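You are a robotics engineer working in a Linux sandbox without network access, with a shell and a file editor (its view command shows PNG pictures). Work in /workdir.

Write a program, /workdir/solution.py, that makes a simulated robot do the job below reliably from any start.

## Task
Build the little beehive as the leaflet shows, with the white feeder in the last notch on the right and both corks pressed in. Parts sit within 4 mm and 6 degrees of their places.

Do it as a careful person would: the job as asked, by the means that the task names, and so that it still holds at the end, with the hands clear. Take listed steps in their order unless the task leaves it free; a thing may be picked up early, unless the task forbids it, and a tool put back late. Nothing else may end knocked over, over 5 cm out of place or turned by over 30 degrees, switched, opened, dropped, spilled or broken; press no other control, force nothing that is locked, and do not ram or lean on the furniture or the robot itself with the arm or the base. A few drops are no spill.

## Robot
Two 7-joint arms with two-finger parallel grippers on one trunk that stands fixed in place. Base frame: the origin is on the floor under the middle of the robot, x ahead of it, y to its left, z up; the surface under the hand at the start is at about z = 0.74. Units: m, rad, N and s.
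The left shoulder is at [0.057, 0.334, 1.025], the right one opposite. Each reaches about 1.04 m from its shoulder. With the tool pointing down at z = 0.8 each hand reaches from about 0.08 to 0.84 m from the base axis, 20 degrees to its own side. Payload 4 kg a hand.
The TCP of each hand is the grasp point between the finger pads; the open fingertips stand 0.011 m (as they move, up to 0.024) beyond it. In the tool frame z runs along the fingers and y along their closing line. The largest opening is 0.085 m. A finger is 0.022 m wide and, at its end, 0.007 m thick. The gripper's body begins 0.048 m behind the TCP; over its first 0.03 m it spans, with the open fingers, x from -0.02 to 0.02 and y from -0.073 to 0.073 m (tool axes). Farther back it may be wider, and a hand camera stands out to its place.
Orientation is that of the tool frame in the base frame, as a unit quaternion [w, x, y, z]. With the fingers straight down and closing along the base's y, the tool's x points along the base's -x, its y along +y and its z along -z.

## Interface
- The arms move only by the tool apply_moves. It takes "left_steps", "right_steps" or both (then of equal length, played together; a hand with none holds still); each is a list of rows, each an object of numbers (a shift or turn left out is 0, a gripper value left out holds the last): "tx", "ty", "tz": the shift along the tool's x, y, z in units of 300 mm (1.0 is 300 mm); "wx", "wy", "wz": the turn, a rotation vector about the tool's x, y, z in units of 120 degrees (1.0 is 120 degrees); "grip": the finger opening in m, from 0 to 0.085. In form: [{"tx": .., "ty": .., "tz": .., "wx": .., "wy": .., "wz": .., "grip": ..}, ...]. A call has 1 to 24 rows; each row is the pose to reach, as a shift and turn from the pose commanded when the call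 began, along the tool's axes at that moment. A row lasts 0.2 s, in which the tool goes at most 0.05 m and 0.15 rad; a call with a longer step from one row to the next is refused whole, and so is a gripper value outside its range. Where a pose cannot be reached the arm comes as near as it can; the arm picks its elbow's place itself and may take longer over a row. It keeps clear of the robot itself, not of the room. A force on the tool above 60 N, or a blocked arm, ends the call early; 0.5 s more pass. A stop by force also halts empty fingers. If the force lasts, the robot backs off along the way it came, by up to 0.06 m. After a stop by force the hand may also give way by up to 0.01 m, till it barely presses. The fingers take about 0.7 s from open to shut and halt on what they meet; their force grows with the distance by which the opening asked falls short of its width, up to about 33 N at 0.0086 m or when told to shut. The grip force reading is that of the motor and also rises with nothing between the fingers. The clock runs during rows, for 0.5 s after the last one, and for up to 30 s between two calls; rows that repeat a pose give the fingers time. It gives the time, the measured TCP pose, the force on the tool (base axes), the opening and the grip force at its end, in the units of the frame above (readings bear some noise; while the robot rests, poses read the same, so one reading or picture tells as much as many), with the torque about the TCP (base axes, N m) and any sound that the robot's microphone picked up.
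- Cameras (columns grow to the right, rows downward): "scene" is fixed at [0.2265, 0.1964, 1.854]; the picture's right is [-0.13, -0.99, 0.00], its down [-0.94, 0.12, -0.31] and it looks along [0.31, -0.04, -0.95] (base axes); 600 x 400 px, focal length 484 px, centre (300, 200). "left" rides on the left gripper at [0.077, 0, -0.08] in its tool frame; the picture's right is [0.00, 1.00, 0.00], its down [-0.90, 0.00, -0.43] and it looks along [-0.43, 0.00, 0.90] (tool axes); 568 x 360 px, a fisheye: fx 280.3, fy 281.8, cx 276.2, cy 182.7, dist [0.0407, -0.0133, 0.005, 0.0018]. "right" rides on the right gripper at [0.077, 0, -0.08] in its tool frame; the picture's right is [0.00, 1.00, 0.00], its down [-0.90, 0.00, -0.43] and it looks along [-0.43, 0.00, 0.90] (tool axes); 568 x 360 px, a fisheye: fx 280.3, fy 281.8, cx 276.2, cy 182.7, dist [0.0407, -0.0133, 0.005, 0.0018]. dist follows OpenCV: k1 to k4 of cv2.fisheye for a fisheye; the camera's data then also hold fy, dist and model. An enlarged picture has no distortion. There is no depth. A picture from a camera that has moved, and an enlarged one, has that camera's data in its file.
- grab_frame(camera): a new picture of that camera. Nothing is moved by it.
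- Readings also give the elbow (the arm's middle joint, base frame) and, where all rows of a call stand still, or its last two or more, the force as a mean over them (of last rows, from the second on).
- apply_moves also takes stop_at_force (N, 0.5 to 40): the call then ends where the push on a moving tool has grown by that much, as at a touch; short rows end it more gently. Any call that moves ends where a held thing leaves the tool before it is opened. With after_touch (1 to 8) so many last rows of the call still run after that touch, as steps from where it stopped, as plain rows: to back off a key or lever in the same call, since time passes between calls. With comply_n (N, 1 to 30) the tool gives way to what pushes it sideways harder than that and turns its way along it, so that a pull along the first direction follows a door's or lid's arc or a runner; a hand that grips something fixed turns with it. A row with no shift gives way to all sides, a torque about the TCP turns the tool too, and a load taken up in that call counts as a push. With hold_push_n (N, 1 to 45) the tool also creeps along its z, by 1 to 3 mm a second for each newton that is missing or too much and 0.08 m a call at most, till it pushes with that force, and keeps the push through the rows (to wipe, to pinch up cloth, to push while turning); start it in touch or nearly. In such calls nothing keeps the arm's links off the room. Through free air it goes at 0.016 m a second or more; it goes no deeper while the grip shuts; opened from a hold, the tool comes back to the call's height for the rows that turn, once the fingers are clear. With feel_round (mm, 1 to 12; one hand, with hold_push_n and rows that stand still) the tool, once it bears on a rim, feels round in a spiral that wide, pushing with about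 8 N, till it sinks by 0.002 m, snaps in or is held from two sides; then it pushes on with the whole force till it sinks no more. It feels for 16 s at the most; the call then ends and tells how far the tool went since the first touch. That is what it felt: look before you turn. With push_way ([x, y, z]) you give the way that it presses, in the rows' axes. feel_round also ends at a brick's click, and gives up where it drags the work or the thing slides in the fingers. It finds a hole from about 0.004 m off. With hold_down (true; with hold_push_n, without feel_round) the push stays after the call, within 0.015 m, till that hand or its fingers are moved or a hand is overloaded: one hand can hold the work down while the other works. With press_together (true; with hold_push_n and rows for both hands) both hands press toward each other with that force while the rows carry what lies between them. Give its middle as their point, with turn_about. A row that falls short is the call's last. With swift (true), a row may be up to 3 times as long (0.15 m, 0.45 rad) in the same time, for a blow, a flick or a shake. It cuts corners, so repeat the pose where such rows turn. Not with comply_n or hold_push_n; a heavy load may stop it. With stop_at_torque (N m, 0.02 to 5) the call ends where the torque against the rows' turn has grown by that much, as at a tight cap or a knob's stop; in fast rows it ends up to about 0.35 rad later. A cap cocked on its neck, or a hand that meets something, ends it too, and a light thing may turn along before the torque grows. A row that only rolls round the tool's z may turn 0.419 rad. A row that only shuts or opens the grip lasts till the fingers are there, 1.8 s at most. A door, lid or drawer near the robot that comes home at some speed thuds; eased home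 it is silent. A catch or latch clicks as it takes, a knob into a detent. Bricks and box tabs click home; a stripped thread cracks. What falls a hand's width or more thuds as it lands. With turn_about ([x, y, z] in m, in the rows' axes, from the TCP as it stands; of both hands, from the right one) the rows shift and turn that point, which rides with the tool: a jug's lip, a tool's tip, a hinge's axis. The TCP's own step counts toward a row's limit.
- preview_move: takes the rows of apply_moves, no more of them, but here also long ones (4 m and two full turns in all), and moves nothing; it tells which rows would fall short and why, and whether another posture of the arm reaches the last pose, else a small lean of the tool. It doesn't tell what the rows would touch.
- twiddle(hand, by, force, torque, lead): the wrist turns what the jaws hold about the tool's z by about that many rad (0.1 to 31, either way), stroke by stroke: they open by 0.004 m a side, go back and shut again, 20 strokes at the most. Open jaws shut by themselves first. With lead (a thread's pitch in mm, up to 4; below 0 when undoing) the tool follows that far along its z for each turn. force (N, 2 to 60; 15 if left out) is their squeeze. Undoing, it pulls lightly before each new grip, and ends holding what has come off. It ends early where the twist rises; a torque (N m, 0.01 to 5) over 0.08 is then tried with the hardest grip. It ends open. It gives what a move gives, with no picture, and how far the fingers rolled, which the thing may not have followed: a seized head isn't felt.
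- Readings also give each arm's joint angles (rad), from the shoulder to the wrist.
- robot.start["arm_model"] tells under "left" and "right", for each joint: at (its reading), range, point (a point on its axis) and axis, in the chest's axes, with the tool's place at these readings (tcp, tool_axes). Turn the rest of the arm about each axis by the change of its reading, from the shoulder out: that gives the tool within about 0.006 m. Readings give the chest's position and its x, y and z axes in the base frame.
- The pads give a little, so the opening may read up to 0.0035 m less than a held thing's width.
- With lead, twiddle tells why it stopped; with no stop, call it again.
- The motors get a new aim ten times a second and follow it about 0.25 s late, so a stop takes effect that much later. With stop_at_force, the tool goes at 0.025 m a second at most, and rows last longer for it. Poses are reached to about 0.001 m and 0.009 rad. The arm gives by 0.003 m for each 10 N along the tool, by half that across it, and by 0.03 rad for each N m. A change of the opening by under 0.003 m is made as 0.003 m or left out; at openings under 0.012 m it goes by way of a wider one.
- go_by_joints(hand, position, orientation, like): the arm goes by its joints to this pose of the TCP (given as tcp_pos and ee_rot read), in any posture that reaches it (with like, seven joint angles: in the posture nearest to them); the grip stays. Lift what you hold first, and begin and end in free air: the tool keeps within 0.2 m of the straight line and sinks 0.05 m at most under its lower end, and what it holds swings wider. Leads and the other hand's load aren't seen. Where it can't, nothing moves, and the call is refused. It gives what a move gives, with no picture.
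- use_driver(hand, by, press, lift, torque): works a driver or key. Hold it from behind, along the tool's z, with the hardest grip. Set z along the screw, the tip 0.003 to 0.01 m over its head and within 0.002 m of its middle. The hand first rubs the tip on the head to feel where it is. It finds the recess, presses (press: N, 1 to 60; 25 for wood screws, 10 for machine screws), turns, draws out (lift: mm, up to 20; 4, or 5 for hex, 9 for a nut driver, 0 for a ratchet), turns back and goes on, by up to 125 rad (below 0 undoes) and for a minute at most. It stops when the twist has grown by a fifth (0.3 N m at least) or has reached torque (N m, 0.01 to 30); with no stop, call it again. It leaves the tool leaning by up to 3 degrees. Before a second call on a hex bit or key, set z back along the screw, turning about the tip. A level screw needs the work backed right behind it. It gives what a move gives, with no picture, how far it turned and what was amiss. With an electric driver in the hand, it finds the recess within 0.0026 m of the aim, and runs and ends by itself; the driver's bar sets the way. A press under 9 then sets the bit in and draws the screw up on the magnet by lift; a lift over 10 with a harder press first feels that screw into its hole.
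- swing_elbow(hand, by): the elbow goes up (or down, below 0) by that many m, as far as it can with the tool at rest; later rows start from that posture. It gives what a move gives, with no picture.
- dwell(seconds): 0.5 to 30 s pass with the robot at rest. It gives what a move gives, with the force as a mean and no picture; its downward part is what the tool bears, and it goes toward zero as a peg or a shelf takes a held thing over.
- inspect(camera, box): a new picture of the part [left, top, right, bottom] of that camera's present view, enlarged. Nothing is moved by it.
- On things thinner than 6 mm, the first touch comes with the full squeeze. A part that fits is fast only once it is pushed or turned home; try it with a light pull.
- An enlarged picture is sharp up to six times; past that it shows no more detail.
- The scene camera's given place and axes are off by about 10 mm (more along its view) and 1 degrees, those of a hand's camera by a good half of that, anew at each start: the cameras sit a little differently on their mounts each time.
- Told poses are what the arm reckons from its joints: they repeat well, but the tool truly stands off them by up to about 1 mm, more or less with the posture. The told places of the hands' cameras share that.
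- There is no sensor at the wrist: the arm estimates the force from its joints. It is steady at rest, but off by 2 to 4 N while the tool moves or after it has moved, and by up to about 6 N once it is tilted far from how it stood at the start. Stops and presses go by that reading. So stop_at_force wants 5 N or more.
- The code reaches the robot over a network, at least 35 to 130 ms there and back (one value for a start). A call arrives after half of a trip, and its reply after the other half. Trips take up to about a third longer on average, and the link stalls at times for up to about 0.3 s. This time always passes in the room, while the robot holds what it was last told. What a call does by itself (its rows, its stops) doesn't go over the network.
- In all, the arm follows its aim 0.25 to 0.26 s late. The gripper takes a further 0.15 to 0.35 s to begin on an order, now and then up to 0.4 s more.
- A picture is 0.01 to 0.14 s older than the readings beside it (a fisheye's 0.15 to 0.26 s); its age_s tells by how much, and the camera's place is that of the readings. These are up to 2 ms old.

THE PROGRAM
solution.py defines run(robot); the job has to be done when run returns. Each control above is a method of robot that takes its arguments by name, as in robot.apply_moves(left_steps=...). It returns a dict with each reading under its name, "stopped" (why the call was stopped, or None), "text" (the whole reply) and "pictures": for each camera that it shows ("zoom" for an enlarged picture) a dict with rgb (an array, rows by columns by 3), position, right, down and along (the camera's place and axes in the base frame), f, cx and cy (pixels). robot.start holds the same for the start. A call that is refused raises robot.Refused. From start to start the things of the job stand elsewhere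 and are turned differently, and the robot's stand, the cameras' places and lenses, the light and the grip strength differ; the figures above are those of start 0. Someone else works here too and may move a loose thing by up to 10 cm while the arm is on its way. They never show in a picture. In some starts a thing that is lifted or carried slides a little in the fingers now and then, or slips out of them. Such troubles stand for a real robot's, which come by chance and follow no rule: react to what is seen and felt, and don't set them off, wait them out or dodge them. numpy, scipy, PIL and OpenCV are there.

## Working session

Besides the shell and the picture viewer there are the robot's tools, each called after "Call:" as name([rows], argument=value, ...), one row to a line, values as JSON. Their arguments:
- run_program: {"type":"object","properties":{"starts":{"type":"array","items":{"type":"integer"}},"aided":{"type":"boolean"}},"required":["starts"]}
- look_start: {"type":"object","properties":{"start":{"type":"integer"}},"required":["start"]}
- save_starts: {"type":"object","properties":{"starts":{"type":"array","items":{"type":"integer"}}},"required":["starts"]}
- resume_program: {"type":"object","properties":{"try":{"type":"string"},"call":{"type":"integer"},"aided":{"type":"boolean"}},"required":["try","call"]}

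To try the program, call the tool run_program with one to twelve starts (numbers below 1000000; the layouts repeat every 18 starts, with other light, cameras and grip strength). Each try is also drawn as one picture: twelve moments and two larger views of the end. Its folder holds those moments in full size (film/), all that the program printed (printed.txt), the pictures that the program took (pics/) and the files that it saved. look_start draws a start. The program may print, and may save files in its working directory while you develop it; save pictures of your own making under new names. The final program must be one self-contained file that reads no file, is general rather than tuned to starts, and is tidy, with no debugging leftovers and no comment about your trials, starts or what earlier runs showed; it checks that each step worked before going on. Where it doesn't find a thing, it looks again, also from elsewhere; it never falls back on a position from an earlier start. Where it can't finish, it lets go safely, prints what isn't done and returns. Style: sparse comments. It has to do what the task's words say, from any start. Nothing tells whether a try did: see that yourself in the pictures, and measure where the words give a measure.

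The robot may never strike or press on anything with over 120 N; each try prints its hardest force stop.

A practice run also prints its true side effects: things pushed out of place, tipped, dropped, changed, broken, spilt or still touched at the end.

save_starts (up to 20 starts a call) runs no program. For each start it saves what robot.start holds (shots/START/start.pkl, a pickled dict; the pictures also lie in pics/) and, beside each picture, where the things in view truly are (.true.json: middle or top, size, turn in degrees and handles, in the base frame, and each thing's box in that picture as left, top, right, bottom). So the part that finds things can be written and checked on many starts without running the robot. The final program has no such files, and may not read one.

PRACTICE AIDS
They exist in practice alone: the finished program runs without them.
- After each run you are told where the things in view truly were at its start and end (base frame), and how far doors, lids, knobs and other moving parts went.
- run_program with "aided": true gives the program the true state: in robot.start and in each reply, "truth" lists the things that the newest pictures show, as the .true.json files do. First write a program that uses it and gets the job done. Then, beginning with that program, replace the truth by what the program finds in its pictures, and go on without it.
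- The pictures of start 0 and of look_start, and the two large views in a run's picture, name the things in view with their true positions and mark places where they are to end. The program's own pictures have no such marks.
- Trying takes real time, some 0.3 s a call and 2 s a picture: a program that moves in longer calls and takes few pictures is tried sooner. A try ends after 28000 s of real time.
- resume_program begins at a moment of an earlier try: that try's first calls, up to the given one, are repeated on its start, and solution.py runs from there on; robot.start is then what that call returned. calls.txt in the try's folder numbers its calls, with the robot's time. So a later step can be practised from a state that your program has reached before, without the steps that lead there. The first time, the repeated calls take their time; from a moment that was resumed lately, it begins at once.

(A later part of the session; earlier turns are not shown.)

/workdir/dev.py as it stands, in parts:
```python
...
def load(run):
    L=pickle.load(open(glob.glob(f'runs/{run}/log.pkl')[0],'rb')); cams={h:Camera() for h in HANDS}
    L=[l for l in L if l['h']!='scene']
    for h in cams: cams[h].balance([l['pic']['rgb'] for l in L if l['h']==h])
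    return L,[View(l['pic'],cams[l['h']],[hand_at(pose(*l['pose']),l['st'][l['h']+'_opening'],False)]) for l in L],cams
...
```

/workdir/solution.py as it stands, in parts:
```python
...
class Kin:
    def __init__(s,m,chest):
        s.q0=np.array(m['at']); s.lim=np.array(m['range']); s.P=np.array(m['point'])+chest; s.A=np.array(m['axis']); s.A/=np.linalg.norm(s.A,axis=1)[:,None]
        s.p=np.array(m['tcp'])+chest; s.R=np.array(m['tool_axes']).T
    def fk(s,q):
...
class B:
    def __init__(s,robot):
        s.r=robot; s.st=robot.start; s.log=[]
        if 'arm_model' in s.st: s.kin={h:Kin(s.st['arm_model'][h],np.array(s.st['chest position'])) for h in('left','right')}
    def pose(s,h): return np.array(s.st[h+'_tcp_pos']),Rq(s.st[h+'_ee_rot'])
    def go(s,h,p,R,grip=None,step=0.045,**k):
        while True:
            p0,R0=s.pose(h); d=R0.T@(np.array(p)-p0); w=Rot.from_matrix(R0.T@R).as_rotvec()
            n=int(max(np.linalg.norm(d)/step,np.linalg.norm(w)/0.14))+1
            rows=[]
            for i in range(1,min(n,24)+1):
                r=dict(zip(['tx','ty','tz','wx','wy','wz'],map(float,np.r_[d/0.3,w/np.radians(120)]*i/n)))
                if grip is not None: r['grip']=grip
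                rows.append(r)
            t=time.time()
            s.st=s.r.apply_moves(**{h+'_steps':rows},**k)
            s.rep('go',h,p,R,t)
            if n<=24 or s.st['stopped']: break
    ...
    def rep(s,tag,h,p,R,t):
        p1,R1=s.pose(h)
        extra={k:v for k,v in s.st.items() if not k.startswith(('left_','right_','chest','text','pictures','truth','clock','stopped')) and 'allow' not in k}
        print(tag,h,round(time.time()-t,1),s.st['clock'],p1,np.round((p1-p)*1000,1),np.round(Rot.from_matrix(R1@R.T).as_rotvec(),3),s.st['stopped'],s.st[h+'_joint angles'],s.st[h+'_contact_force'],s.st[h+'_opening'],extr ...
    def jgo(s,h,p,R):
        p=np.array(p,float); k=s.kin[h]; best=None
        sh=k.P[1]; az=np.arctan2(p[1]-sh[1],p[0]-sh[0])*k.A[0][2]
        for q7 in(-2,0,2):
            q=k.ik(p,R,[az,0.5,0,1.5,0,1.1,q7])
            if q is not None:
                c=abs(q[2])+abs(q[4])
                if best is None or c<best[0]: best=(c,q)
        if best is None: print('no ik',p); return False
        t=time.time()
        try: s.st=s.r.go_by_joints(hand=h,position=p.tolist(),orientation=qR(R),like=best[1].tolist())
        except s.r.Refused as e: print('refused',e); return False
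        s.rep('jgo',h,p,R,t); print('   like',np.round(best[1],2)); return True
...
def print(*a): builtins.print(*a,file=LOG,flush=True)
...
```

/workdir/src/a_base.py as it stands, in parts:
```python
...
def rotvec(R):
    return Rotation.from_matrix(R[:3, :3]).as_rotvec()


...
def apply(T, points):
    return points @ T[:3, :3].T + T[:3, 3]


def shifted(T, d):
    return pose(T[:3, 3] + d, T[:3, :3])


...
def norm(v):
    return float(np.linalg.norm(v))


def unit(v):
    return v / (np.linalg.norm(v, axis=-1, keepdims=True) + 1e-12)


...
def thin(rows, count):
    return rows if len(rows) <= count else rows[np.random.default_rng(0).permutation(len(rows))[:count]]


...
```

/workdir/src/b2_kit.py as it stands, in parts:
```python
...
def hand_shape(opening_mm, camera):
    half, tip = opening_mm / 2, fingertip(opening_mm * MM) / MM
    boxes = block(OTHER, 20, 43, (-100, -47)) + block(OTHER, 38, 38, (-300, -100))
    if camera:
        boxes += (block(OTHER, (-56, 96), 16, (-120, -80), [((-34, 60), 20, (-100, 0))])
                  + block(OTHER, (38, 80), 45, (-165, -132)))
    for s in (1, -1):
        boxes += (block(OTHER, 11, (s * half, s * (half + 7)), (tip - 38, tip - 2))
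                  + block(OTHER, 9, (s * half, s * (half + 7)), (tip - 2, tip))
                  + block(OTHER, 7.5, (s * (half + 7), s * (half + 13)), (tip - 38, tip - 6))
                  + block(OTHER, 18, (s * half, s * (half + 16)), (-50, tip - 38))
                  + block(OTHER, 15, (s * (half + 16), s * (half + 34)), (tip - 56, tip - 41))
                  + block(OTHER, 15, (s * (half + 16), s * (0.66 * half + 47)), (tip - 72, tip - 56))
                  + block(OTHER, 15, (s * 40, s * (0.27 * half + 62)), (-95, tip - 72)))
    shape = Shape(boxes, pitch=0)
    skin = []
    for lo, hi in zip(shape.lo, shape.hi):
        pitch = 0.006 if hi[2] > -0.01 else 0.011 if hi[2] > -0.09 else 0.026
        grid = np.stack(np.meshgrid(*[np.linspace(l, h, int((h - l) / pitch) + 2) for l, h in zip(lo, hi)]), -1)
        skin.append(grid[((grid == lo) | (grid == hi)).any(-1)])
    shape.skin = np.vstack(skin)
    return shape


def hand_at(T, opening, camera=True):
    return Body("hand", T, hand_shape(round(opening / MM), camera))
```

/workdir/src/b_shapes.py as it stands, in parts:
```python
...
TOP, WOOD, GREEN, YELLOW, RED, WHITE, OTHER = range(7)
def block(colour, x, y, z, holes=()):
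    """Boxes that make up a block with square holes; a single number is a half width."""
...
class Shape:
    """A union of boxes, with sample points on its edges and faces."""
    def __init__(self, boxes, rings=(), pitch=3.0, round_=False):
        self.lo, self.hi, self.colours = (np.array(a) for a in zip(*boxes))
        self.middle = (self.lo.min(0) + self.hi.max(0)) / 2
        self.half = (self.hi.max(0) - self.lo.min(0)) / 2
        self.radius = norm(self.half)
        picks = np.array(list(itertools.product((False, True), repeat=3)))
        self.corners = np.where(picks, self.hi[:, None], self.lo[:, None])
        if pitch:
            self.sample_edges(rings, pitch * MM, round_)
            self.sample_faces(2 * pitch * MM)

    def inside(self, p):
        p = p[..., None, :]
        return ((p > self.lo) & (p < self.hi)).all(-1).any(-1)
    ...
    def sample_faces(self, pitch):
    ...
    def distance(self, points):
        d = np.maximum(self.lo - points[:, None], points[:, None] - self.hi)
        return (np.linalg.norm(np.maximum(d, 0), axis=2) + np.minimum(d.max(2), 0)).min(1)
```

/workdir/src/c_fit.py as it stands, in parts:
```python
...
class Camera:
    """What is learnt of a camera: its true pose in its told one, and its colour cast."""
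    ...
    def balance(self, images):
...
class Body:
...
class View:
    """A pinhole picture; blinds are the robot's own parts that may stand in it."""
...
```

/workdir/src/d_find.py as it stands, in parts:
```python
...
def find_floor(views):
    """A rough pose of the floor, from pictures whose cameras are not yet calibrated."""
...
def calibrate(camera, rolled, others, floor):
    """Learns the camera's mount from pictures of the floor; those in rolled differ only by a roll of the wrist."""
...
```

```bash
cd /workdir; cat > src/e_arm.py <<'E'
# ---------------------------------------------------------------- the arms

ZOOM = [101, 75, 451, 275]
TOUCH = 7.0


class Trouble(Exception):
    """A step did not work as planned."""


def clearance(points, slack, bodies, far=0.06):
    """The least distance from the points, each less its slack, to the bodies."""
    middle = points.mean(0)
    spread = np.linalg.norm(points - middle, axis=1).max() + slack.max()
    for body in bodies:
        if norm(body.middle - middle) < spread + body.shape.radius + far:
            local = apply(inv(body.T), points)
            near = (np.abs(local - body.shape.middle) < body.shape.half + max(far, 0) + slack[:, None]).all(1)
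            if near.any():
                far = min(far, (body.shape.distance(local[near]) - slack[near]).min())
    return far


def room(body, bodies, far=0.06):
    return clearance(apply(body.T, body.shape.skin), body.shape.slack, bodies, far)


def between(A, B, share):
    return pose(A[:3, 3] + share * (B[:3, 3] - A[:3, 3]), A[:3, :3] @ rot(share * rotvec(inv(A) @ B)))


def limb(a, b):
    z = unit(b - a)
    x = unit(np.cross(EY + 0.01 * EX, z))
    return Body("arm", pose(a, np.c_[x, np.cross(z, x), z]), Shape(block(OTHER, 52, 52, (-50, norm(b - a) / MM + 50)), pitch=0))


class Arm:
    def __init__(self, robot, readings, name):
        self.robot, self.readings, self.name = robot, readings, name
        self.side, self.camera = 1 if name == "left" else -1, Camera()
        model = readings["arm_model"][name]
        chest = pose(readings["chest position"], np.array(readings["chest axes"]).T)
        self.limits, self.zero = np.array(model["range"]), np.array(model["at"])
        self.points = apply(chest, np.array(model["point"]))
        self.axes = unit(np.array(model["axis"]) @ chest[:3, :3].T)
        self.tool = chest @ pose(model["tcp"], rot(rotvec(np.array(model["tool_axes"]).T)))
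        self.upright, points = self.forward(np.zeros(7))
        self.shoulder = np.r_[points[0, :2], points[1, 2]]
        self.offset = self.upright[1, 3] - self.shoulder[1]
        self.lengths = np.diff([points[1, 2], points[3, 2], points[5, 2], self.upright[2, 3]])
        self.column = limb(self.shoulder - 0.3 * EZ, self.shoulder)

    @property
    def pose(self):
        w, *xyz = self.readings[f"{self.name}_ee_rot"]
        return pose(self.readings[f"{self.name}_tcp_pos"], Rotation.from_quat([*xyz, w]).as_matrix())

    @property
    def joints(self):
        return np.array(self.readings[f"{self.name}_joint angles"])

    @property
    def opening(self):
        return self.readings[f"{self.name}_opening"]

    @property
    def force(self):
        return np.array(self.readings[f"{self.name}_contact_force"])

    def forward(self, q):
        T, points = np.eye(4), []
        for point, axis, angle in zip(self.points, self.axes, q - self.zero):
            points.append(apply(T, point))
            R = rot(axis * angle)
            T = T @ pose(point - R @ point, R)
        return T @ self.tool, np.array(points)

    def solve(self, T):
        """The joint angles for a tool pose with the elbow up, or None if it is out of reach."""
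        upper, fore, hand = self.lengths
        x, y, z = T[:3, 3] - hand * T[:3, 2] - self.shoulder
        out = np.sqrt(max(x * x + y * y - self.offset ** 2, 0))
        bend = np.arccos(np.clip((out * out + z * z - upper ** 2 - fore ** 2) / (2 * upper * fore), -1, 1))
        if out < 0.15 or not 0.3 < bend < self.limits[3, 1] - 0.06:
            return None
        heading = np.arctan2(y, x) - np.arctan2(self.offset, out)
        lean = np.arctan2(out, z) - np.arctan2(fore * np.sin(bend), upper + fore * np.cos(bend))
        M = rot(-EY * (lean + bend)) @ rot(-EZ * heading) @ T[:3, :3] @ self.upright[:3, :3].T
        sign = -1 if M[0, 2] < -0.7 * abs(M[1, 2]) else 1
        q = np.array([-heading, lean, 0, bend, -np.arctan2(sign * M[1, 2], sign * M[0, 2]),
                      sign * np.arccos(np.clip(M[2, 2], -1, 1)), -np.arctan2(sign * M[2, 1], -sign * M[2, 0])])
        return q if np.all((q > self.limits[:, 0] + 0.06) & (q < self.limits[:, 1] - 0.06)) else None

    def facing(self, point, tilt):
        """The tool's axes with the fingers down, leaning away from the shoulder toward a point."""
        return rot(EZ * np.arctan2(*(point - self.shoulder)[1::-1])) @ rot(EX * PI) @ rot(EY * tilt)

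    def bodies(self, q):
        T, points = self.forward(q)
        return [limb(points[1], points[3]), limb(points[3], points[5]), hand_at(T, 0.085)]

    @property
    def rest(self):
        return np.array([-1.25 * self.side, 0, 0, 1.7, 0, 1.44, np.clip(self.joints[6], -1.6, 1.6)])

    def call(self, control, **arguments):
        reply = getattr(self.robot, control)(**arguments)
        self.readings.update(reply)
        trace(self, control, arguments, reply)  # DEV
        return reply

    def move(self, *poses, pace=0.045, **options):
        """Goes straight from pose to pose; tells whether nothing stopped it."""
        way = [self.pose]
        for T in poses:
            start, (far, angle) = way[-1], gap(way[-1], T)
            count = int(max(far / pace, angle / 0.13)) + 1
            way += [between(start, T, (k + 1) / count) for k in range(count)]
        for k in range(0, len(way) - 1, 24):
            steps = [inv(way[k]) @ T for T in way[k + 1:k + 25]]
            rows = [dict(zip(("tx", "ty", "tz", "wx", "wy", "wz"), np.r_[D[:3, 3] / 0.3, rotvec(D) * 1.5 / PI].tolist()))
                    for D in steps]
            if self.call("apply_moves", **{f"{self.name}_steps": rows}, **options)["stopped"]:
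                return False
        return True

    def grip(self, opening):
        self.call("apply_moves", **{f"{self.name}_steps": [{"grip": float(np.clip(opening, 0, 0.085))}]})

    def swing(self, goal):
        start = self.joints
        legs = int(np.max(np.abs(goal - start) / [1.0, 1.2, 1.2, 1.5, 1.3, 1.3, 7])) + 1
        for k in range(legs):
            way = [start + (goal - start) * (k + share) / legs for share in np.linspace(0.1, 1, 10)]
            T = self.forward(way[-1])[0]
            *xyz, w = Rotation.from_matrix(T[:3, :3]).as_quat().tolist()
            try:
                free = not self.call("go_by_joints", hand=self.name, position=T[:3, 3].tolist(), orientation=[w, *xyz],
                                     like=way[-1].tolist())["stopped"]
            except self.robot.Refused:
                note("REFUSED", way[-1])  # DEV
                free = self.move(*(self.forward(q)[0] for q in way))
            if not free:
                raise Trouble("the arm was stopped on its way")

    def travel(self, goal, obstacles, load=None):
        """Goes up, over and down to a pose; load is the held body, posed in the tool's frame."""
        def free(T):
            return min(room(b.put(T @ b.T), obstacles) for b in (hand_at(np.eye(4), self.opening), load) if b)

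        def exits(T):
            inward, least, found = unit((self.shoulder - T[:3, 3]) * [1, 1, 0]), min(free(T) - 0.004, 0.015), []
            for rise in (0, 0.035, 0.07, 0.11, 0.16, 0.22):
                for pull in (0, 0.03, 0.06, 0.1, 0.15):
                    up = shifted(T, rise * EZ + pull * inward)
                    if self.solve(up) is not None and all(free(between(T, up, s)) > least for s in (0.2, 0.4, 0.7, 1)):
                        found.append((rise + pull, up, self.solve(up)))
                        break
            return found
        start, best = self.pose, None
        far, angle = gap(start, goal)
        if far < 0.15 and angle < 0.5 and np.abs(self.solve(goal) - self.joints).max() < 1:
            if all(free(between(start, goal, s)) > 0.015 for s in np.linspace(0.1, 0.9, 7)):
                best = (1, start, None, None)
        routes = [] if best else sorted(itertools.product(exits(start), exits(goal)), key=lambda r: r[0][0] + r[1][0])
        for (_, up, a), (_, _, b) in routes:
            a = self.joints + np.r_[(a - self.joints)[:4] * (abs(self.joints[2]) < 0.4), 0, 0, 0] if np.abs(a - self.joints).max() > 1.5 else a
            least = 1
            for q in thin(np.linspace(a, b, int(np.abs((b - a) * [20, 20, 10, 12, 8, 10, 4]).max()) + 2), 99):
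                least = min(least, free(self.forward(q)[0]))
                if best and least <= best[0]:
                    break
            else:
                best = (least, up, a, b)
            if least > 0.05:
                break
        if not best or best[0] < 0.012:
            raise Trouble("no free way for the arm")
        _, up, _, over = best
        if gap(start, up)[0] > MM and not self.move(up):
            raise Trouble("the arm was stopped on its way")
        if over is not None:
            self.swing(over)
        if max(gap(self.pose, goal) / np.array([0.003, 0.02])) > 1 and not self.move(goal):
            raise Trouble("the arm was stopped on its way")

    def look(self, blinds=()):
        time.sleep(0.3)
        picture = self.call("inspect", camera=self.name, box=ZOOM)["pictures"]["zoom"]
        return View(picture, self.camera, [hand_at(self.pose, self.opening, False), *blinds])


E
python3 - <<'E'
p='src/b2_kit.py'; s=open(p).read()
s=s.replace('''    skin = []
    for lo, hi in zip(shape.lo, shape.hi):
        pitch = 0.006 if hi[2] > -0.01 else 0.011 if hi[2] > -0.09 else 0.026
''','''    skin, slack = [], []
    for lo, hi in zip(shape.lo, shape.hi):
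        pitch, extra = (0.006, 0) if hi[2] > -0.01 else (0.011, 0.002) if hi[2] > -0.09 else (0.02, 0.008)
''').replace('''    shape.skin = np.vstack(skin)
''','''        slack += [extra] * len(skin[-1])
    shape.skin, shape.slack = np.vstack(skin), np.array(slack)
''')
open(p,'w').write(s)
p='src/b_shapes.py'; s=open(p).read()
s=s.replace('''            self.sample_faces(2 * pitch * MM)
''','''            self.sample_faces(2 * pitch * MM)
            self.skin = np.vstack([self.edge[::3], thin(self.face, 250)])
            self.slack = np.zeros(len(self.skin))
''')
open(p,'w').write(s)
E
cat > src/f_survey.py <<'E'
# ---------------------------------------------------------------- the bench

LOOKOUTS = {"left": ((0.3, 0.52), (0.52, 0.6), (0.74, 0.52), (0.76, 0.28), (0.52, 0.38), (0.32, 0.26), (0.42, 0.06), (0.62, 0.12)),
            "right": ((0.32, -0.46), (0.58, -0.45), (0.46, -0.3), (0.34, -0.14), (0.66, -0.14))}
TABLE_TOP = Body("table", pose(EZ * TABLE), Shape(block(OTHER, (-300, 1300), 1000, (-100, 0)), pitch=0))


class Bench:
    """The two arms, and what their cameras have shown of the things on the table."""

    def __init__(self, robot):
        readings = dict(robot.start)
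        self.arms = [Arm(robot, readings, name) for name in HANDS]
        self.things = []
        self.clutter = [TABLE_TOP.put(pose(EZ * (TABLE + 0.16)))]

    def other(self, arm):
        return self.arms[arm is self.arms[0]]

    def surroundings(self, arm):
        other = self.other(arm)
        return [TABLE_TOP, arm.column, other.column, *other.bodies(other.rest), *self.clutter]

    def park(self, arm):
        if np.abs(arm.joints - arm.rest)[:6].max() > 0.45:
            arm.travel(arm.forward(arm.rest)[0], [TABLE_TOP, *self.clutter, *self.things])

    def go(self, arm, T, load=None):
        self.park(self.other(arm))
        arm.travel(T, self.surroundings(arm) + self.things, load)

    def look(self, arm):
        return arm.look(self.other(arm).bodies(self.other(arm).joints))

    def look_from(self, arm, spot):
        eye = np.array([*spot, 1.2])
        R = arm.facing(eye, 0.35)
        self.go(arm, pose(eye - R @ [0.077, 0, -0.08], R))
        return self.look(arm)

    def rolled_views(self, arm, floor):
        R = arm.facing(floor[:3, 3], 0.25)
        q = arm.solve(pose(floor[:3, 3] - 0.25 * R[:, 2], R))
        views = []
        for q[6] in (2.1, 0.7, -0.7, -2.1):
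            self.go(arm, arm.forward(q)[0])
            views.append(self.look(arm))
        return views


def run(robot):
    bench = Bench(robot)
    for arm in bench.arms:
        arm.grip(0)
        views = [bench.look_from(arm, spot) for spot in LOOKOUTS[arm.name]]
        arm.camera.balance([v.rgb for v in views])
        if arm.side > 0:
            floor = find_floor(views)
        rolled = bench.rolled_views(arm, floor)
        floor = calibrate(arm.camera, rolled, views, floor)
        keep("camera", arm.name, arm.camera.mount, arm.camera.cast, floor)
    print(bench.arms[0].readings["clock"])
E
cat > src/z_dev.py <<'E'
import pickle as _pk
np.set_printoptions(precision=3, suppress=True, linewidth=220, legacy="1.25")
_LOG = open("log.txt", "w"); _KEEP = open("keep.pkl", "wb"); _N = {"pic": 0, "call": 0, "t": time.time()}
def note(*a): print(*a, file=_LOG, flush=True)
def keep(*a): _pk.dump((_N["pic"] - 1, *a), _KEEP); _KEEP.flush()
def trace(arm, control, arguments, reply):
    _N["call"] += 1
    if control == "inspect":
        _N["pic"] += 1
        keep("view", arm.name, arm.pose, arm.opening, reply.get("truth"))
        note(f"   #{_N['call']} pic {_N['pic'] - 1}")
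        return
    odd = [k for k in reply if "reach" in k]
    rows = arguments.get(arm.name + "_steps", [{}])
    what = "jgo" if control == "go_by_joints" else f"grip {rows[0]['grip']:.3f}" if "grip" in rows[0] else "move" + "".join(f" {k[:9]}={v}" for k, v in arguments.items() if "steps" not in k and "way" not in k)
    note(f"   #{_N['call']} {reply['clock']:.0f}s/{time.time() - _N['t']:.0f} {arm.name[0]} {what}", (arm.pose[:3, 3] * 1000).round(1), "F", arm.force, "o", arm.opening,
         *(["q", arm.joints.round(2)] if what == "jgo" else []), *(["STOP", reply["stopped"][:60]] if reply["stopped"] else []), *odd)
E
cat > build.sh <<'E'
#!/bin/bash
# build.sh dev|final [modules]
mode=$1; shift
mods=${@:-a_base b_shapes b2_kit c_fit d_find e_arm f_bench g_plan h_build}
if [ $mode = dev ]; then (for m in $mods z_dev; do cat src/$m.py; done) > solution.py
else (for m in $mods; do cat src/$m.py; done) | grep -v '# DEV' > solution.py; fi
python3 -m py_compile solution.py && wc -l solution.py
E
chmod +x build.sh; ./build.sh dev a_base b_shapes b2_kit c_fit d_find e_arm f_survey
cat > t8.py <<'E'
import pickle
exec(''.join(open(f'src/{n}.py').read() for n in['a_base','b_shapes','b2_kit','c_fit','d_find','e_arm']))
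np.set_printoptions(precision=4,suppress=True)
d=pickle.load(open('shots/3/start.pkl','rb'))
for h in HANDS:
    a=Arm(None,d,h); print(a.upright,a.shoulder,a.offset,a.lengths,a.limits.T, gap(a.forward(a.joints)[0],a.pose))
    for q in([.3,.5,0,1.5,.4,1.1,2],[-.3,.8,0,.7,-1,-.5,-2]):
        T=a.forward(np.array(q))[0]; s=a.solve(T); print(s,gap(T,a.forward(s)[0]))
print(len(hand_shape(40,True).skin),np.__version__)
E
python3 t8.py
```

```text
1077 solution.py
[[-1.     -0.0004 -0.0001  0.06  ]
 [ 0.0004 -1.     -0.      0.3288]
 [-0.0001 -0.      1.      2.0693]
 [ 0.      0.      0.      1.    ]] [0.06   0.3301 1.0246] -0.0012649896500613322 [0.4208 0.3144 0.3095] [[-3.0543 -2.1991 -3.0543  0.0349 -3.0543 -2.042  -3.0543]
 [ 3.0543  2.1991  3.0543  2.5307  3.0543  2.042   3.0543]] (0.0009291854347509819, 0.0028340833635504452)
[ 0.3004  0.5     0.      1.5004 -0.4003  1.0995 -2.0001] (0.2151565475934469, 1.9915117677073402)
[-0.2997  0.8     0.      0.6988 -2.1403  0.4994 -1.1435] (0.24952574010600187, 0.9191562517264426)
[[-1.     -0.0006 -0.0001  0.0596]
 [ 0.0006 -1.     -0.0001 -0.3287]
 [-0.0001 -0.0001  1.      2.0692]
 [ 0.      0.      0.      1.    ]] [ 0.0598 -0.3299  1.0246] 0.0012514529106163463 [0.4208 0.3143 0.3095] [[-3.0543 -2.1991 -3.0543  0.0349 -3.0543 -2.042  -3.0543]
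 [ 3.0543  2.1991  3.0543  2.5307  3.0543  2.042   3.0543]] (0.0007647359426517714, 0.0012195327413984946)
[-0.2998  0.4999  0.      1.5005  0.4003  1.0995  1.999 ] (0.30753205199782596, 0.6005305639947417)
[0.3005 0.8    0.     0.6994 2.1407 0.4998 1.1421] (0.5258170524226504, 0.6008127489638186)
1456 2.3.5
```

```bash
cd /workdir; cat > t8b.py <<'E'
import pickle
exec(''.join(open(f'src/{n}.py').read() for n in['a_base','b_shapes','b2_kit','c_fit','d_find','e_arm']))
np.set_printoptions(precision=4,suppress=True)
d=pickle.load(open('shots/3/start.pkl','rb'))
for h in HANDS:
    a=Arm(None,d,h); T=np.eye(4)
    for p,ax,an in zip(a.points,a.axes,-a.zero):
        print(apply(T,p),T[:3,:3]@ax); R=rot(ax*an); T=T@pose(p-R@p,R)
E
python3 t8b.py
```

```text
[0.06   0.3301 0.8962] [ 0.  0. -1.]
[0.06   0.3354 1.0246] [0.0004 1.     0.    ]
[0.06   0.3419 1.235 ] [-0.0001 -0.      1.    ]
[0.06   0.3355 1.4454] [0.0004 1.     0.    ]
[0.06   0.3291 1.6538] [-0.0001  0.      1.    ]
[0.0599 0.3289 1.7598] [0.0004 1.     0.    ]
[0.06   0.3288 1.9273] [-0.0001 -0.      1.    ]
[ 0.0598 -0.3299  0.8962] [0. 0. 1.]
[ 0.0598 -0.3353  1.0246] [0.0005 1.     0.    ]
[ 0.0598 -0.3416  1.235 ] [ 0.0001 -0.     -1.    ]
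[ 0.0597 -0.3353  1.4454] [0.0004 1.     0.    ]
[ 0.0597 -0.3289  1.6539] [ 0.0001 -0.     -1.    ]
[ 0.0597 -0.3288  1.7597] [0.0005 1.     0.0001]
[ 0.0597 -0.3286  1.9272] [ 0.0001  0.0001 -1.    ]
```

```bash
cd /workdir; python3 - <<'E'
p='src/e_arm.py'; s=open(p).read()
s=s.replace('''        self.upright, points = self.forward(np.zeros(7))
''','''        self.upright, points, axes = self.forward(np.zeros(7))
        self.signs = np.sign(axes.sum(1))
''')
s=s.replace('''        T, points = np.eye(4), []
        for point, axis, angle in zip(self.points, self.axes, q - self.zero):
            points.append(apply(T, point))
''','''        T, points, axes = np.eye(4), [], []
        for point, axis, angle in zip(self.points, self.axes, q - self.zero):
            points.append(apply(T, point))
            axes.append(T[:3, :3] @ axis)
''').replace("return T @ self.tool, np.array(points)","return T @ self.tool, np.array(points), np.array(axes)")
s=s.replace('''        q = np.array([-heading, lean, 0, bend, -np.arctan2(sign * M[1, 2], sign * M[0, 2]),
                      sign * np.arccos(np.clip(M[2, 2], -1, 1)), -np.arctan2(sign * M[2, 1], -sign * M[2, 0])])''','''        q = self.signs * [heading, lean, 0, bend, np.arctan2(sign * M[1, 2], sign * M[0, 2]),
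                          sign * np.arccos(np.clip(M[2, 2], -1, 1)), np.arctan2(sign * M[2, 1], -sign * M[2, 0])]''')
s=s.replace("T, points = self.forward(q)","T, points, _ = self.forward(q)")
s=s.replace("[-1.25 * self.side, 0","[1.25 * self.side * self.signs[0], 0")
s=s.replace("""            a = self.joints + np.r_[(a - self.joints)[:4] * (abs(self.joints[2]) < 0.4), 0, 0, 0] if np.abs(a - self.joints).max() > 1.5 else a
""","""            if np.abs(a - self.joints).max() > 1.5:
                a = np.r_[a[:4], self.joints[4:]]
""")
open(p,'w').write(s)
E
python3 t8.py | grep -v '^ *\[*\[.*\]$' | cut -c1-150;  ./build.sh dev a_base b_shapes b2_kit c_fit d_find e_arm f_survey
```

```text
 [ 3.0543  2.1991  3.0543  2.5307  3.0543  2.042   3.0543]] (0.0009291854347509819, 0.0028340833635504452)
[0.3004 0.5    0.     1.5004 0.4003 1.0995 2.0001] (0.0001814417243407932, 0.0008031743522994206)
[-0.2997  0.8     0.      0.6988  2.1403  0.4994  1.1435] (0.00022563745925932715, 0.0005283058976396663)
 [ 3.0543  2.1991  3.0543  2.5307  3.0543  2.042   3.0543]] (0.0007647359426517714, 0.0012195327413984946)
[ 0.2998  0.4999 -0.      1.5005  0.4003  1.0995  1.999 ] (0.00018202694582378969, 0.0008987667520298858)
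[-0.3005  0.8    -0.      0.6994  2.1407  0.4998  1.1421] (0.0007534912021998153, 0.0005993455740250817)
1456 2.3.5
1080 solution.py
```

Call:
run_program(starts=[100,101])

```text
start 100: the program crashed; ended at 2 s after 1 calls; force stops 0; side effects: none; picture: runs/010_start100/film.png
truly, at the start (base frame, m): hive floor middle [0.598, 0.037, 0.753], turned -89.0 degrees; floor screen middle [0.415, 0.043, 0.748], turned -96.0 degrees; corner post middle [0.771, 0.273, 0.807], turned -10.0 degrees; corner post middle [0.743, 0.479, 0.807], turned 179.0 degrees; corner post middle [0.761, 0.018, 0.807], turned 41.0 degrees; corner post middle [0.743, 0.132, 0.807], turned 140.0 degrees; hive front middle [0.429, 0.369, 0.796], turned -105.0 degrees; hive back middle [0.577, 0.33, 0.796], turned -105.0 degrees; hive side middle [0.48, 0.355, 0.796], turned -105.0 degrees; hive side middle [0.529, 0.343, 0.796], turned -105.0 degrees; entrance gate middle [0.489, 0.2, 0.743], turned -107.0 degrees; comb frame middle [0.479, -0.179, 0.804], turned -97.0 degrees; comb frame middle [0.474, -0.219, 0.804], turned -97.0 degrees; comb frame middle [0.469, -0.259, 0.804], turned -97.0 degrees; comb frame middle [0.464, -0.298, 0.804], turned -97.0 degrees; comb frame middle [0.459, -0.338, 0.804], turned -97.0 degrees
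truly, at the end (base frame, m): hive floor middle [0.598, 0.037, 0.753], turned -89.0 degrees; floor screen middle [0.415, 0.043, 0.748], turned -96.0 degrees; corner post middle [0.771, 0.273, 0.807], turned -10.0 degrees; corner post middle [0.743, 0.479, 0.807], turned 179.0 degrees; corner post middle [0.761, 0.018, 0.807], turned 41.0 degrees; corner post middle [0.743, 0.132, 0.807], turned 140.0 degrees; hive front middle [0.429, 0.369, 0.796], turned -105.0 degrees; hive back middle [0.577, 0.33, 0.796], turned -105.0 degrees; hive side middle [0.48, 0.355, 0.796], turned -105.0 degrees; hive side middle [0.529, 0.343, 0.796], turned -105.0 degrees; entrance gate middle [0.489, 0.2, 0.743], turned -107.0 degrees; comb frame middle [0.479, -0.179, 0.804], turned -97.0 degrees; comb frame middle [0.474, -0.219, 0.804], turned -97.0 degrees; comb frame middle [0.469, -0.259, 0.804], turned -97.0 degrees; comb frame middle [0.464, -0.298, 0.804], turned -97.0 degrees; comb frame middle [0.459, -0.338, 0.804], turned -97.0 degrees
Traceback (most recent call last):
  File "solution.py", line 1056, in run
    views = [bench.look_from(arm, spot) for spot in LOOKOUTS[arm.name]]
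             ~~~~~~~~~~~~~~~^^^^^^^^^^^
  File "solution.py", line 1039, in look_from
    self.go(arm, pose(eye - R @ [0.077, 0, -0.08], R))
    ~~~~~~~^^^^^^^^^^^^^^^^^^^^^^^^^^^^^^^^^^^^^^^^^^^
  File "solution.py", line 1030, in go
    self.park(self.other(arm))
    ~~~~~~~~~^^^^^^^^^^^^^^^^^
  File "solution.py", line 1027, in park
    arm.travel(arm.forward(arm.rest)[0], [TABLE_TOP, *self.clutter, *self.things])
    ~~~~~~~~~~^^^^^^^^^^^^^^^^^^^^^^^^^^^^^^^^^^^^^^^^^^^^^^^^^^^^^^^^^^^^^^^^^^^^
  File "solution.py", line 987, in travel
    raise Trouble("no free way for the arm")
<run_path>.Trouble: no free way for the arm

start 101: the program crashed; ended at 9 s after 3 calls; force stops 0; side effects: none; picture: runs/010_start101/film.png
truly, at the start (base frame, m): hive floor middle [0.523, 0.077, 0.753], turned -98.0 degrees; floor screen middle [0.311, 0.123, 0.748], turned -84.0 degrees; corner post middle [0.651, 0.464, 0.807], turned 134.0 degrees; corner post middle [0.417, 0.522, 0.807], turned -72.0 degrees; corner post middle [0.5, 0.56, 0.807], turned 152.0 degrees; corner post middle [0.432, 0.284, 0.807], turned -27.0 degrees; hive front middle [0.321, 0.405, 0.796], turned -87.0 degrees; hive back middle [0.474, 0.413, 0.796], turned -87.0 degrees; hive side middle [0.374, 0.408, 0.796], turned -87.0 degrees; hive side middle [0.424, 0.41, 0.796], turned -87.0 degrees; entrance gate middle [0.759, 0.19, 0.743], turned 148.0 degrees; comb frame middle [0.373, -0.15, 0.804], turned -88.0 degrees; comb frame middle [0.374, -0.19, 0.804], turned -88.0 degrees; comb frame middle [0.375, -0.23, 0.804], turned -88.0 degrees; comb frame middle [0.376, -0.27, 0.804], turned -88.0 degrees; comb frame middle [0.378, -0.31, 0.804], turned -88.0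 degrees
truly, at the end (base frame, m): hive floor middle [0.523, 0.077, 0.753], turned -98.0 degrees; floor screen middle [0.311, 0.123, 0.748], turned -84.0 degrees; corner post middle [0.651, 0.464, 0.807], turned 134.0 degrees; corner post middle [0.417, 0.522, 0.807], turned -72.0 degrees; corner post middle [0.5, 0.56, 0.807], turned 152.0 degrees; corner post middle [0.432, 0.284, 0.807], turned -27.0 degrees; hive front middle [0.321, 0.405, 0.796], turned -87.0 degrees; hive back middle [0.474, 0.413, 0.796], turned -87.0 degrees; hive side middle [0.374, 0.408, 0.796], turned -87.0 degrees; hive side middle [0.424, 0.41, 0.796], turned -87.0 degrees; entrance gate middle [0.759, 0.19, 0.743], turned 148.0 degrees; comb frame middle [0.373, -0.15, 0.804], turned -88.0 degrees; comb frame middle [0.374, -0.19, 0.804], turned -88.0 degrees; comb frame middle [0.375, -0.23, 0.804], turned -88.0 degrees; comb frame middle [0.376, -0.27, 0.804], turned -88.0 degrees; comb frame middle [0.378, -0.31, 0.804], turned -88.0 degrees
Traceback (most recent call last):
  File "solution.py", line 1056, in run
    views = [bench.look_from(arm, spot) for spot in LOOKOUTS[arm.name]]
             ~~~~~~~~~~~~~~~^^^^^^^^^^^
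  File "solution.py", line 1039, in look_from
    self.go(arm, pose(eye - R @ [0.077, 0, -0.08], R))
    ~~~~~~~^^^^^^^^^^^^^^^^^^^^^^^^^^^^^^^^^^^^^^^^^^^
  File "solution.py", line 1031, in go
    arm.travel(T, self.surroundings(arm) + self.things, load)
    ~~~~~~~~~~^^^^^^^^^^^^^^^^^^^^^^^^^^^^^^^^^^^^^^^^^^^^^^^
  File "solution.py", line 987, in travel
    raise Trouble("no free way for the arm")
<run_path>.Trouble: no free way for the arm
```

```bash
cd /workdir; python3 - <<'E'
p='src/e_arm.py'; s=open(p).read()
s=s.replace('''    def solve(self, T):
        """The joint angles for a tool pose with the elbow up, or None if it is out of reach."""''','''    def solve(self, T, joints=7):
        """The joint angles for a tool pose with the elbow up, or None if one of the first so many is out of range."""''')
s=s.replace('''return q if np.all((q > self.limits[:, 0] + 0.06) & (q < self.limits[:, 1] - 0.06)) else None''','''return q if ((q > self.limits[:, 0] + 0.06) & (q < self.limits[:, 1] - 0.06))[:joints].all() else None''')
a=s.index("        def exits(T):"); b=s.index("        if not best or best[0] < 0.012")
s=s[:a]+'''        def exits(T, q, joints):
            inward, least = unit((self.shoulder - T[:3, 3]) * [1, 1, 0]), min(free(T) - 0.004, 0.015)
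            found, low = [(0, T, q)], self.solve(T, 0)
            for rise in (0.035, 0.07, 0.11, 0.16, 0.22):
                for pull in (0, 0.03, 0.06, 0.1, 0.15):
                    up = shifted(T, rise * EZ + pull * inward)
                    high = self.solve(up, joints)
                    if high is not None and all(free(between(T, up, s)) > least for s in (0.2, 0.4, 0.7, 1)):
                        step = high[:4] - (q if low is None else low)[:4]
                        near = q + np.r_[step, 0, -(step[1] + step[3]) * np.cos(q[4]), 0]
                        found.append((rise + pull, up, high if joints == 7 else near))
                        break
            return found
        start, end, best = self.pose, self.solve(goal), None
        if end is None:
            raise Trouble("out of reach")
        far, angle = gap(start, goal)
        if far < 0.15 and angle < 0.5 and np.abs(end - self.joints).max() < 1:
            if all(free(between(start, goal, s)) > 0.015 for s in np.linspace(0.1, 0.9, 7)):
                best = (1, start, None, None)
        routes = [] if best else itertools.product(exits(start, self.joints, 4), exits(goal, end, 7))
        for (_, up, a), (_, _, b) in sorted(routes, key=lambda r: r[0][0] + r[1][0]):
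            least = 1
            for q in np.linspace(a, b, int(np.abs((b - a) * [20, 20, 10, 12, 8, 10, 4]).max()) + 2):
                least = min(least, free(self.forward(q)[0]))
                if best and least <= best[0]:
                    break
            else:
                best = (least, up, a, b)
                if least > 0.05:
                    break
'''+s[b:]
open(p,'w').write(s)
E
cat > mock.py <<'E'
"""kinematics-only stand-in for the robot"""
import pickle,os,sys,numpy as np
class Mock:
    class Refused(Exception): pass
    def __init__(s,n,G):
        s.G=G; s.start=pickle.load(open(f'/workdir/shots/{n}/start.pkl','rb')); s.st=dict(s.start); s.arms={h:G['Arm'](None,s.st,h) for h in G['HANDS']}
    def set(s,h,T,q):
        *xyz,w=s.G['Rotation'].from_matrix(T[:3,:3]).as_quat()
        s.st.update({h+'_tcp_pos':T[:3,3].tolist(),h+'_ee_rot':[w,*xyz],h+'_joint angles':list(q),'stopped':None})
    def go_by_joints(s,hand,position,orientation,like):
        a=s.arms[hand]; s.st['clock']+=1+np.abs(a.joints-like).max()/0.5; s.set(hand,a.forward(np.array(like))[0],like); return dict(s.st)
    def apply_moves(s,**k):
        G=s.G; h='left' if 'left_steps' in k else 'right'; a=s.arms[h]; T0=a.pose; q=a.joints; s.st['stopped']=None
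        for r in k[h+'_steps']:
            s.st['clock']+=0.2
            if 'grip' in r: s.st[h+'_opening']=r['grip']
            T=T0@G['pose'](0.3*np.array([r.get(n,0) for n in('tx','ty','tz')]),G['rot'](np.pi/1.5*np.array([r.get(n,0) for n in('wx','wy','wz')])))
            for it in range(6):
                F,P,A=a.forward(q); e=np.r_[T[:3,3]-F[:3,3],0.3*G['rotvec'](T@G['inv'](F))]; J=np.vstack([np.cross(A,F[:3,3]-P).T,0.3*A.T])
                q=np.clip(q+J.T@np.linalg.solve(J@J.T+1e-5*np.eye(6),e),*a.limits.T)
            if np.linalg.norm(e)>0.003: print('SHORT',h,T[:3,3],q)
            s.set(h,T,q)
        s.st['clock']+=0.5
        return dict(s.st)
    def inspect(s,camera,box):
        C=s.arms[camera].pose@s.G['pose']([.077,0,-.08],np.array([[0,1,0],[-.902,0,-.432],[-.432,0,.902]]).T)
        return {**s.st,'pictures':{'zoom':dict(rgb=np.full((568,568,3),100,np.uint8),f=373,cx=284,cy=300,position=C[:3,3],right=C[:3,0],down=C[:3,1],along=C[:3,2])}}
def program():
    os.makedirs('/tmp/m',exist_ok=True); os.chdir('/tmp/m'); G={}; exec(compile(open('/workdir/solution.py').read(),'/workdir/solution.py','exec'),G)
    import types,time; G['time']=types.SimpleNamespace(sleep=lambda t:0,time=time.time,process_time=time.process_time); return G
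E
./build.sh dev a_base b_shapes b2_kit c_fit d_find e_arm f_survey; python3 - <<'E'
from mock import *
import json
G=program()
for s in range(18):
    c=[t for c in('scene','left','right') for t in json.load(open(f'/workdir/shots/{s}/pics/000_{c}.true.json'))['things'] if t['name']=='hive floor'][0]['centre']
    G['find_floor']=G['calibrate']=lambda *a:G['pose']([c[0]+.018,c[1],.74])
    G['run'](Mock(s,G))
E
tail -32 /tmp/m/log.txt | grep -v pic
```

```text
1084 solution.py
   #1 1s/0 l grip 0.000 [ 527.1  340.9 1002.2] F [0. 0. 0.] o 0.0
   #2 3s/0 r jgo [ 421.7 -462.  1086.2] F [0. 0. 0.] o 0.0852 q [-0.49  0.19 -0.2   1.52  0.07  1.44  2.03]
   #3 6s/0 r jgo [ 159.5 -626.2 1095.6] F [0. 0. 0.] o 0.0852 q [-1.25  0.    0.    1.7  -0.    1.44  1.6 ]
   #4 12s/0 l jgo [ 264.8  492.  1098.4] F [0. 0. 0.] o 0.0 q [-0.68 -0.39  0.    2.04 -0.    1.14  0.01]
   #6 14s/0 l jgo [ 481.3  577.  1098.4] F [0. 0. 0.] o 0.0 q [-0.53  0.17  0.    1.56 -0.    1.06  0.  ]
   #8 16s/0 l jgo [ 696.8  507.6 1098.4] F [0. 0. 0.] o 0.0 q [-0.28  0.61  0.    0.9  -0.    1.28  0.  ]
   #10 18s/0 l jgo [ 715.1  282.9 1098.4] F [0. 0. 0.] o 0.0 q [ 0.07  0.6   0.    0.92 -0.    1.27  0.  ]
   #12 21s/0 l jgo [ 475.3  374.9 1098.4] F [0. 0. 0.] o 0.0 q [-0.11  0.01  0.    1.75 -0.    1.04  0.01]Traceback (most recent call last):
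  File "<stdin>", line 7, in <module>
  File "/workdir/solution.py", line 1060, in run
    views = [bench.look_from(arm, spot) for spot in LOOKOUTS[arm.name]]
             ~~~~~~~~~~~~~~~^^^^^^^^^^^
  File "/workdir/solution.py", line 1043, in look_from
    self.go(arm, pose(eye - R @ [0.077, 0, -0.08], R))
    ~~~~~~~^^^^^^^^^^^^^^^^^^^^^^^^^^^^^^^^^^^^^^^^^^^
  File "/workdir/solution.py", line 1035, in go
    arm.travel(T, self.surroundings(arm) + self.things, load)
    ~~~~~~~~~~^^^^^^^^^^^^^^^^^^^^^^^^^^^^^^^^^^^^^^^^^^^^^^^
  File "/workdir/solution.py", line 974, in travel
    raise Trouble("out of reach")
Trouble: out of reach
```

```bash
cd /workdir; sed -i 's/if out < 0.15 or/if out < 0.1 or/' src/e_arm.py; ./build.sh dev a_base b_shapes b2_kit c_fit d_find e_arm f_survey; cat > t9.py <<'E'
from mock import *
import json
G=program()
for s in range(18):
    c=[t for c in('scene','left','right') for t in json.load(open(f'/workdir/shots/{s}/pics/000_{c}.true.json'))['things'] if t['name']=='hive floor'][0]['centre']
    G['find_floor']=G['calibrate']=lambda *a:G['pose']([c[0]+.018,c[1],.74])
    G['run'](Mock(s,G))
E
time python3 t9.py | cut -c1-40 | tr '\n' ' '; tail -32 /tmp/m/log.txt | grep -v pic
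```

```text
1084 solution.py
78.32711508804813 80.08431257172619 78.40899842815834 78.17688363583703 77.44241796950308 78.86292685115207 77.7467994608716 77.47073925224056 76.20486266838289 79.17870261189347 76.26886290079736 78.02517703095528 77.96303888040111 78.0902189076973 78.69453359789739 77.47187772224328 77.73791269981368 77.14516015737375    #836 25s/11 l jgo [ 577.9  135.6 1098.4] F [0. 0. 0.] o 0.0 q [ 0.36  0.33  0.    1.35 -0.    1.11  0.  ]
   #838 30s/12 l jgo [616.6 -29.9 982.1] F [0. 0. 0.] o 0.0 q [ 0.57  0.72  0.    1.04 -0.    1.13  2.1 ]
   #840 34s/12 l jgo [616.7 -29.9 982.2] F [0. 0. 0.] o 0.0 q [ 0.57  0.72  0.    1.04 -0.    1.13  0.7 ]
   #842 38s/12 l jgo [616.7 -29.8 982.1] F [0. 0. 0.] o 0.0 q [ 0.57  0.72  0.    1.04 -0.    1.13 -0.7 ]
   #844 42s/12 l jgo [616.6 -29.8 982.1] F [0. 0. 0.] o 0.0 q [ 0.57  0.72  0.    1.04 -0.    1.13 -2.1 ]
   #846 42s/12 r grip 0.000 [ 159.2 -626.2 1095.5] F [0. 0. 0.] o 0.0
   #847 45s/12 l jgo [ 529.6  494.  1061.6] F [0. 0. 0.] o 0.0 q [-0.34  0.36  0.    1.37 -0.    1.29 -1.85]
   #848 48s/12 l jgo [ 159.9  625.7 1095.4] F [0. 0. 0.] o 0.0 q [-1.25 -0.    0.    1.7   0.    1.44 -1.6 ]
   #849 52s/12 r jgo [ 279.8 -440.2 1098.5] F [0. 0. 0.] o 0.0 q [-0.47 -0.43  0.    2.06 -0.    1.16  0.01]
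   #851 54s/12 r jgo [ 536.2 -440.3 1098.4] F [0. 0. 0.] o 0.0 q [-0.23  0.17  0.    1.56 -0.    1.06  0.  ]
   #853 56s/12 r jgo [ 415.3 -303.7 1098.5] F [0. 0. 0.] o 0.0 q [ 0.07 -0.14  0.    1.88 -0.    1.05  0.01]
   #855 58s/12 r jgo [ 303.1 -165.4 1098.5] F [0. 0. 0.] o 0.0 q [ 0.59 -0.3   0.    1.99 -0.    1.1   0.01]
   #857 61s/12 r jgo [ 617.4 -153.9 1098.4] F [0. 0. 0.] o 0.0 q [ 0.3   0.4   0.    1.24 -0.    1.15  0.  ]
   #859 66s/12 r jgo [612.9 -88.6 982.1] F [0. 0. 0.] o 0.0 q [ 0.41  0.57  0.    1.31 -0.    1.01  2.1 ]
   #861 70s/12 r jgo [612.8 -88.6 982.1] F [0. 0. 0.] o 0.0 q [ 0.41  0.57  0.    1.31 -0.    1.01  0.7 ]
   #863 73s/12 r jgo [612.8 -88.5 982.1] F [0. 0. 0.] o 0.0 q [ 0.41  0.57  0.    1.31 -0.    1.01 -0.7 ]
   #865 77s/12 r jgo [612.9 -88.5 982.1] F [0. 0. 0.] o 0.0 q [ 0.41  0.57  0.    1.31 -0.    1.01 -2.1 ]
real	0m12.655s
user	0m12.726s
sys	0m0.114s
```

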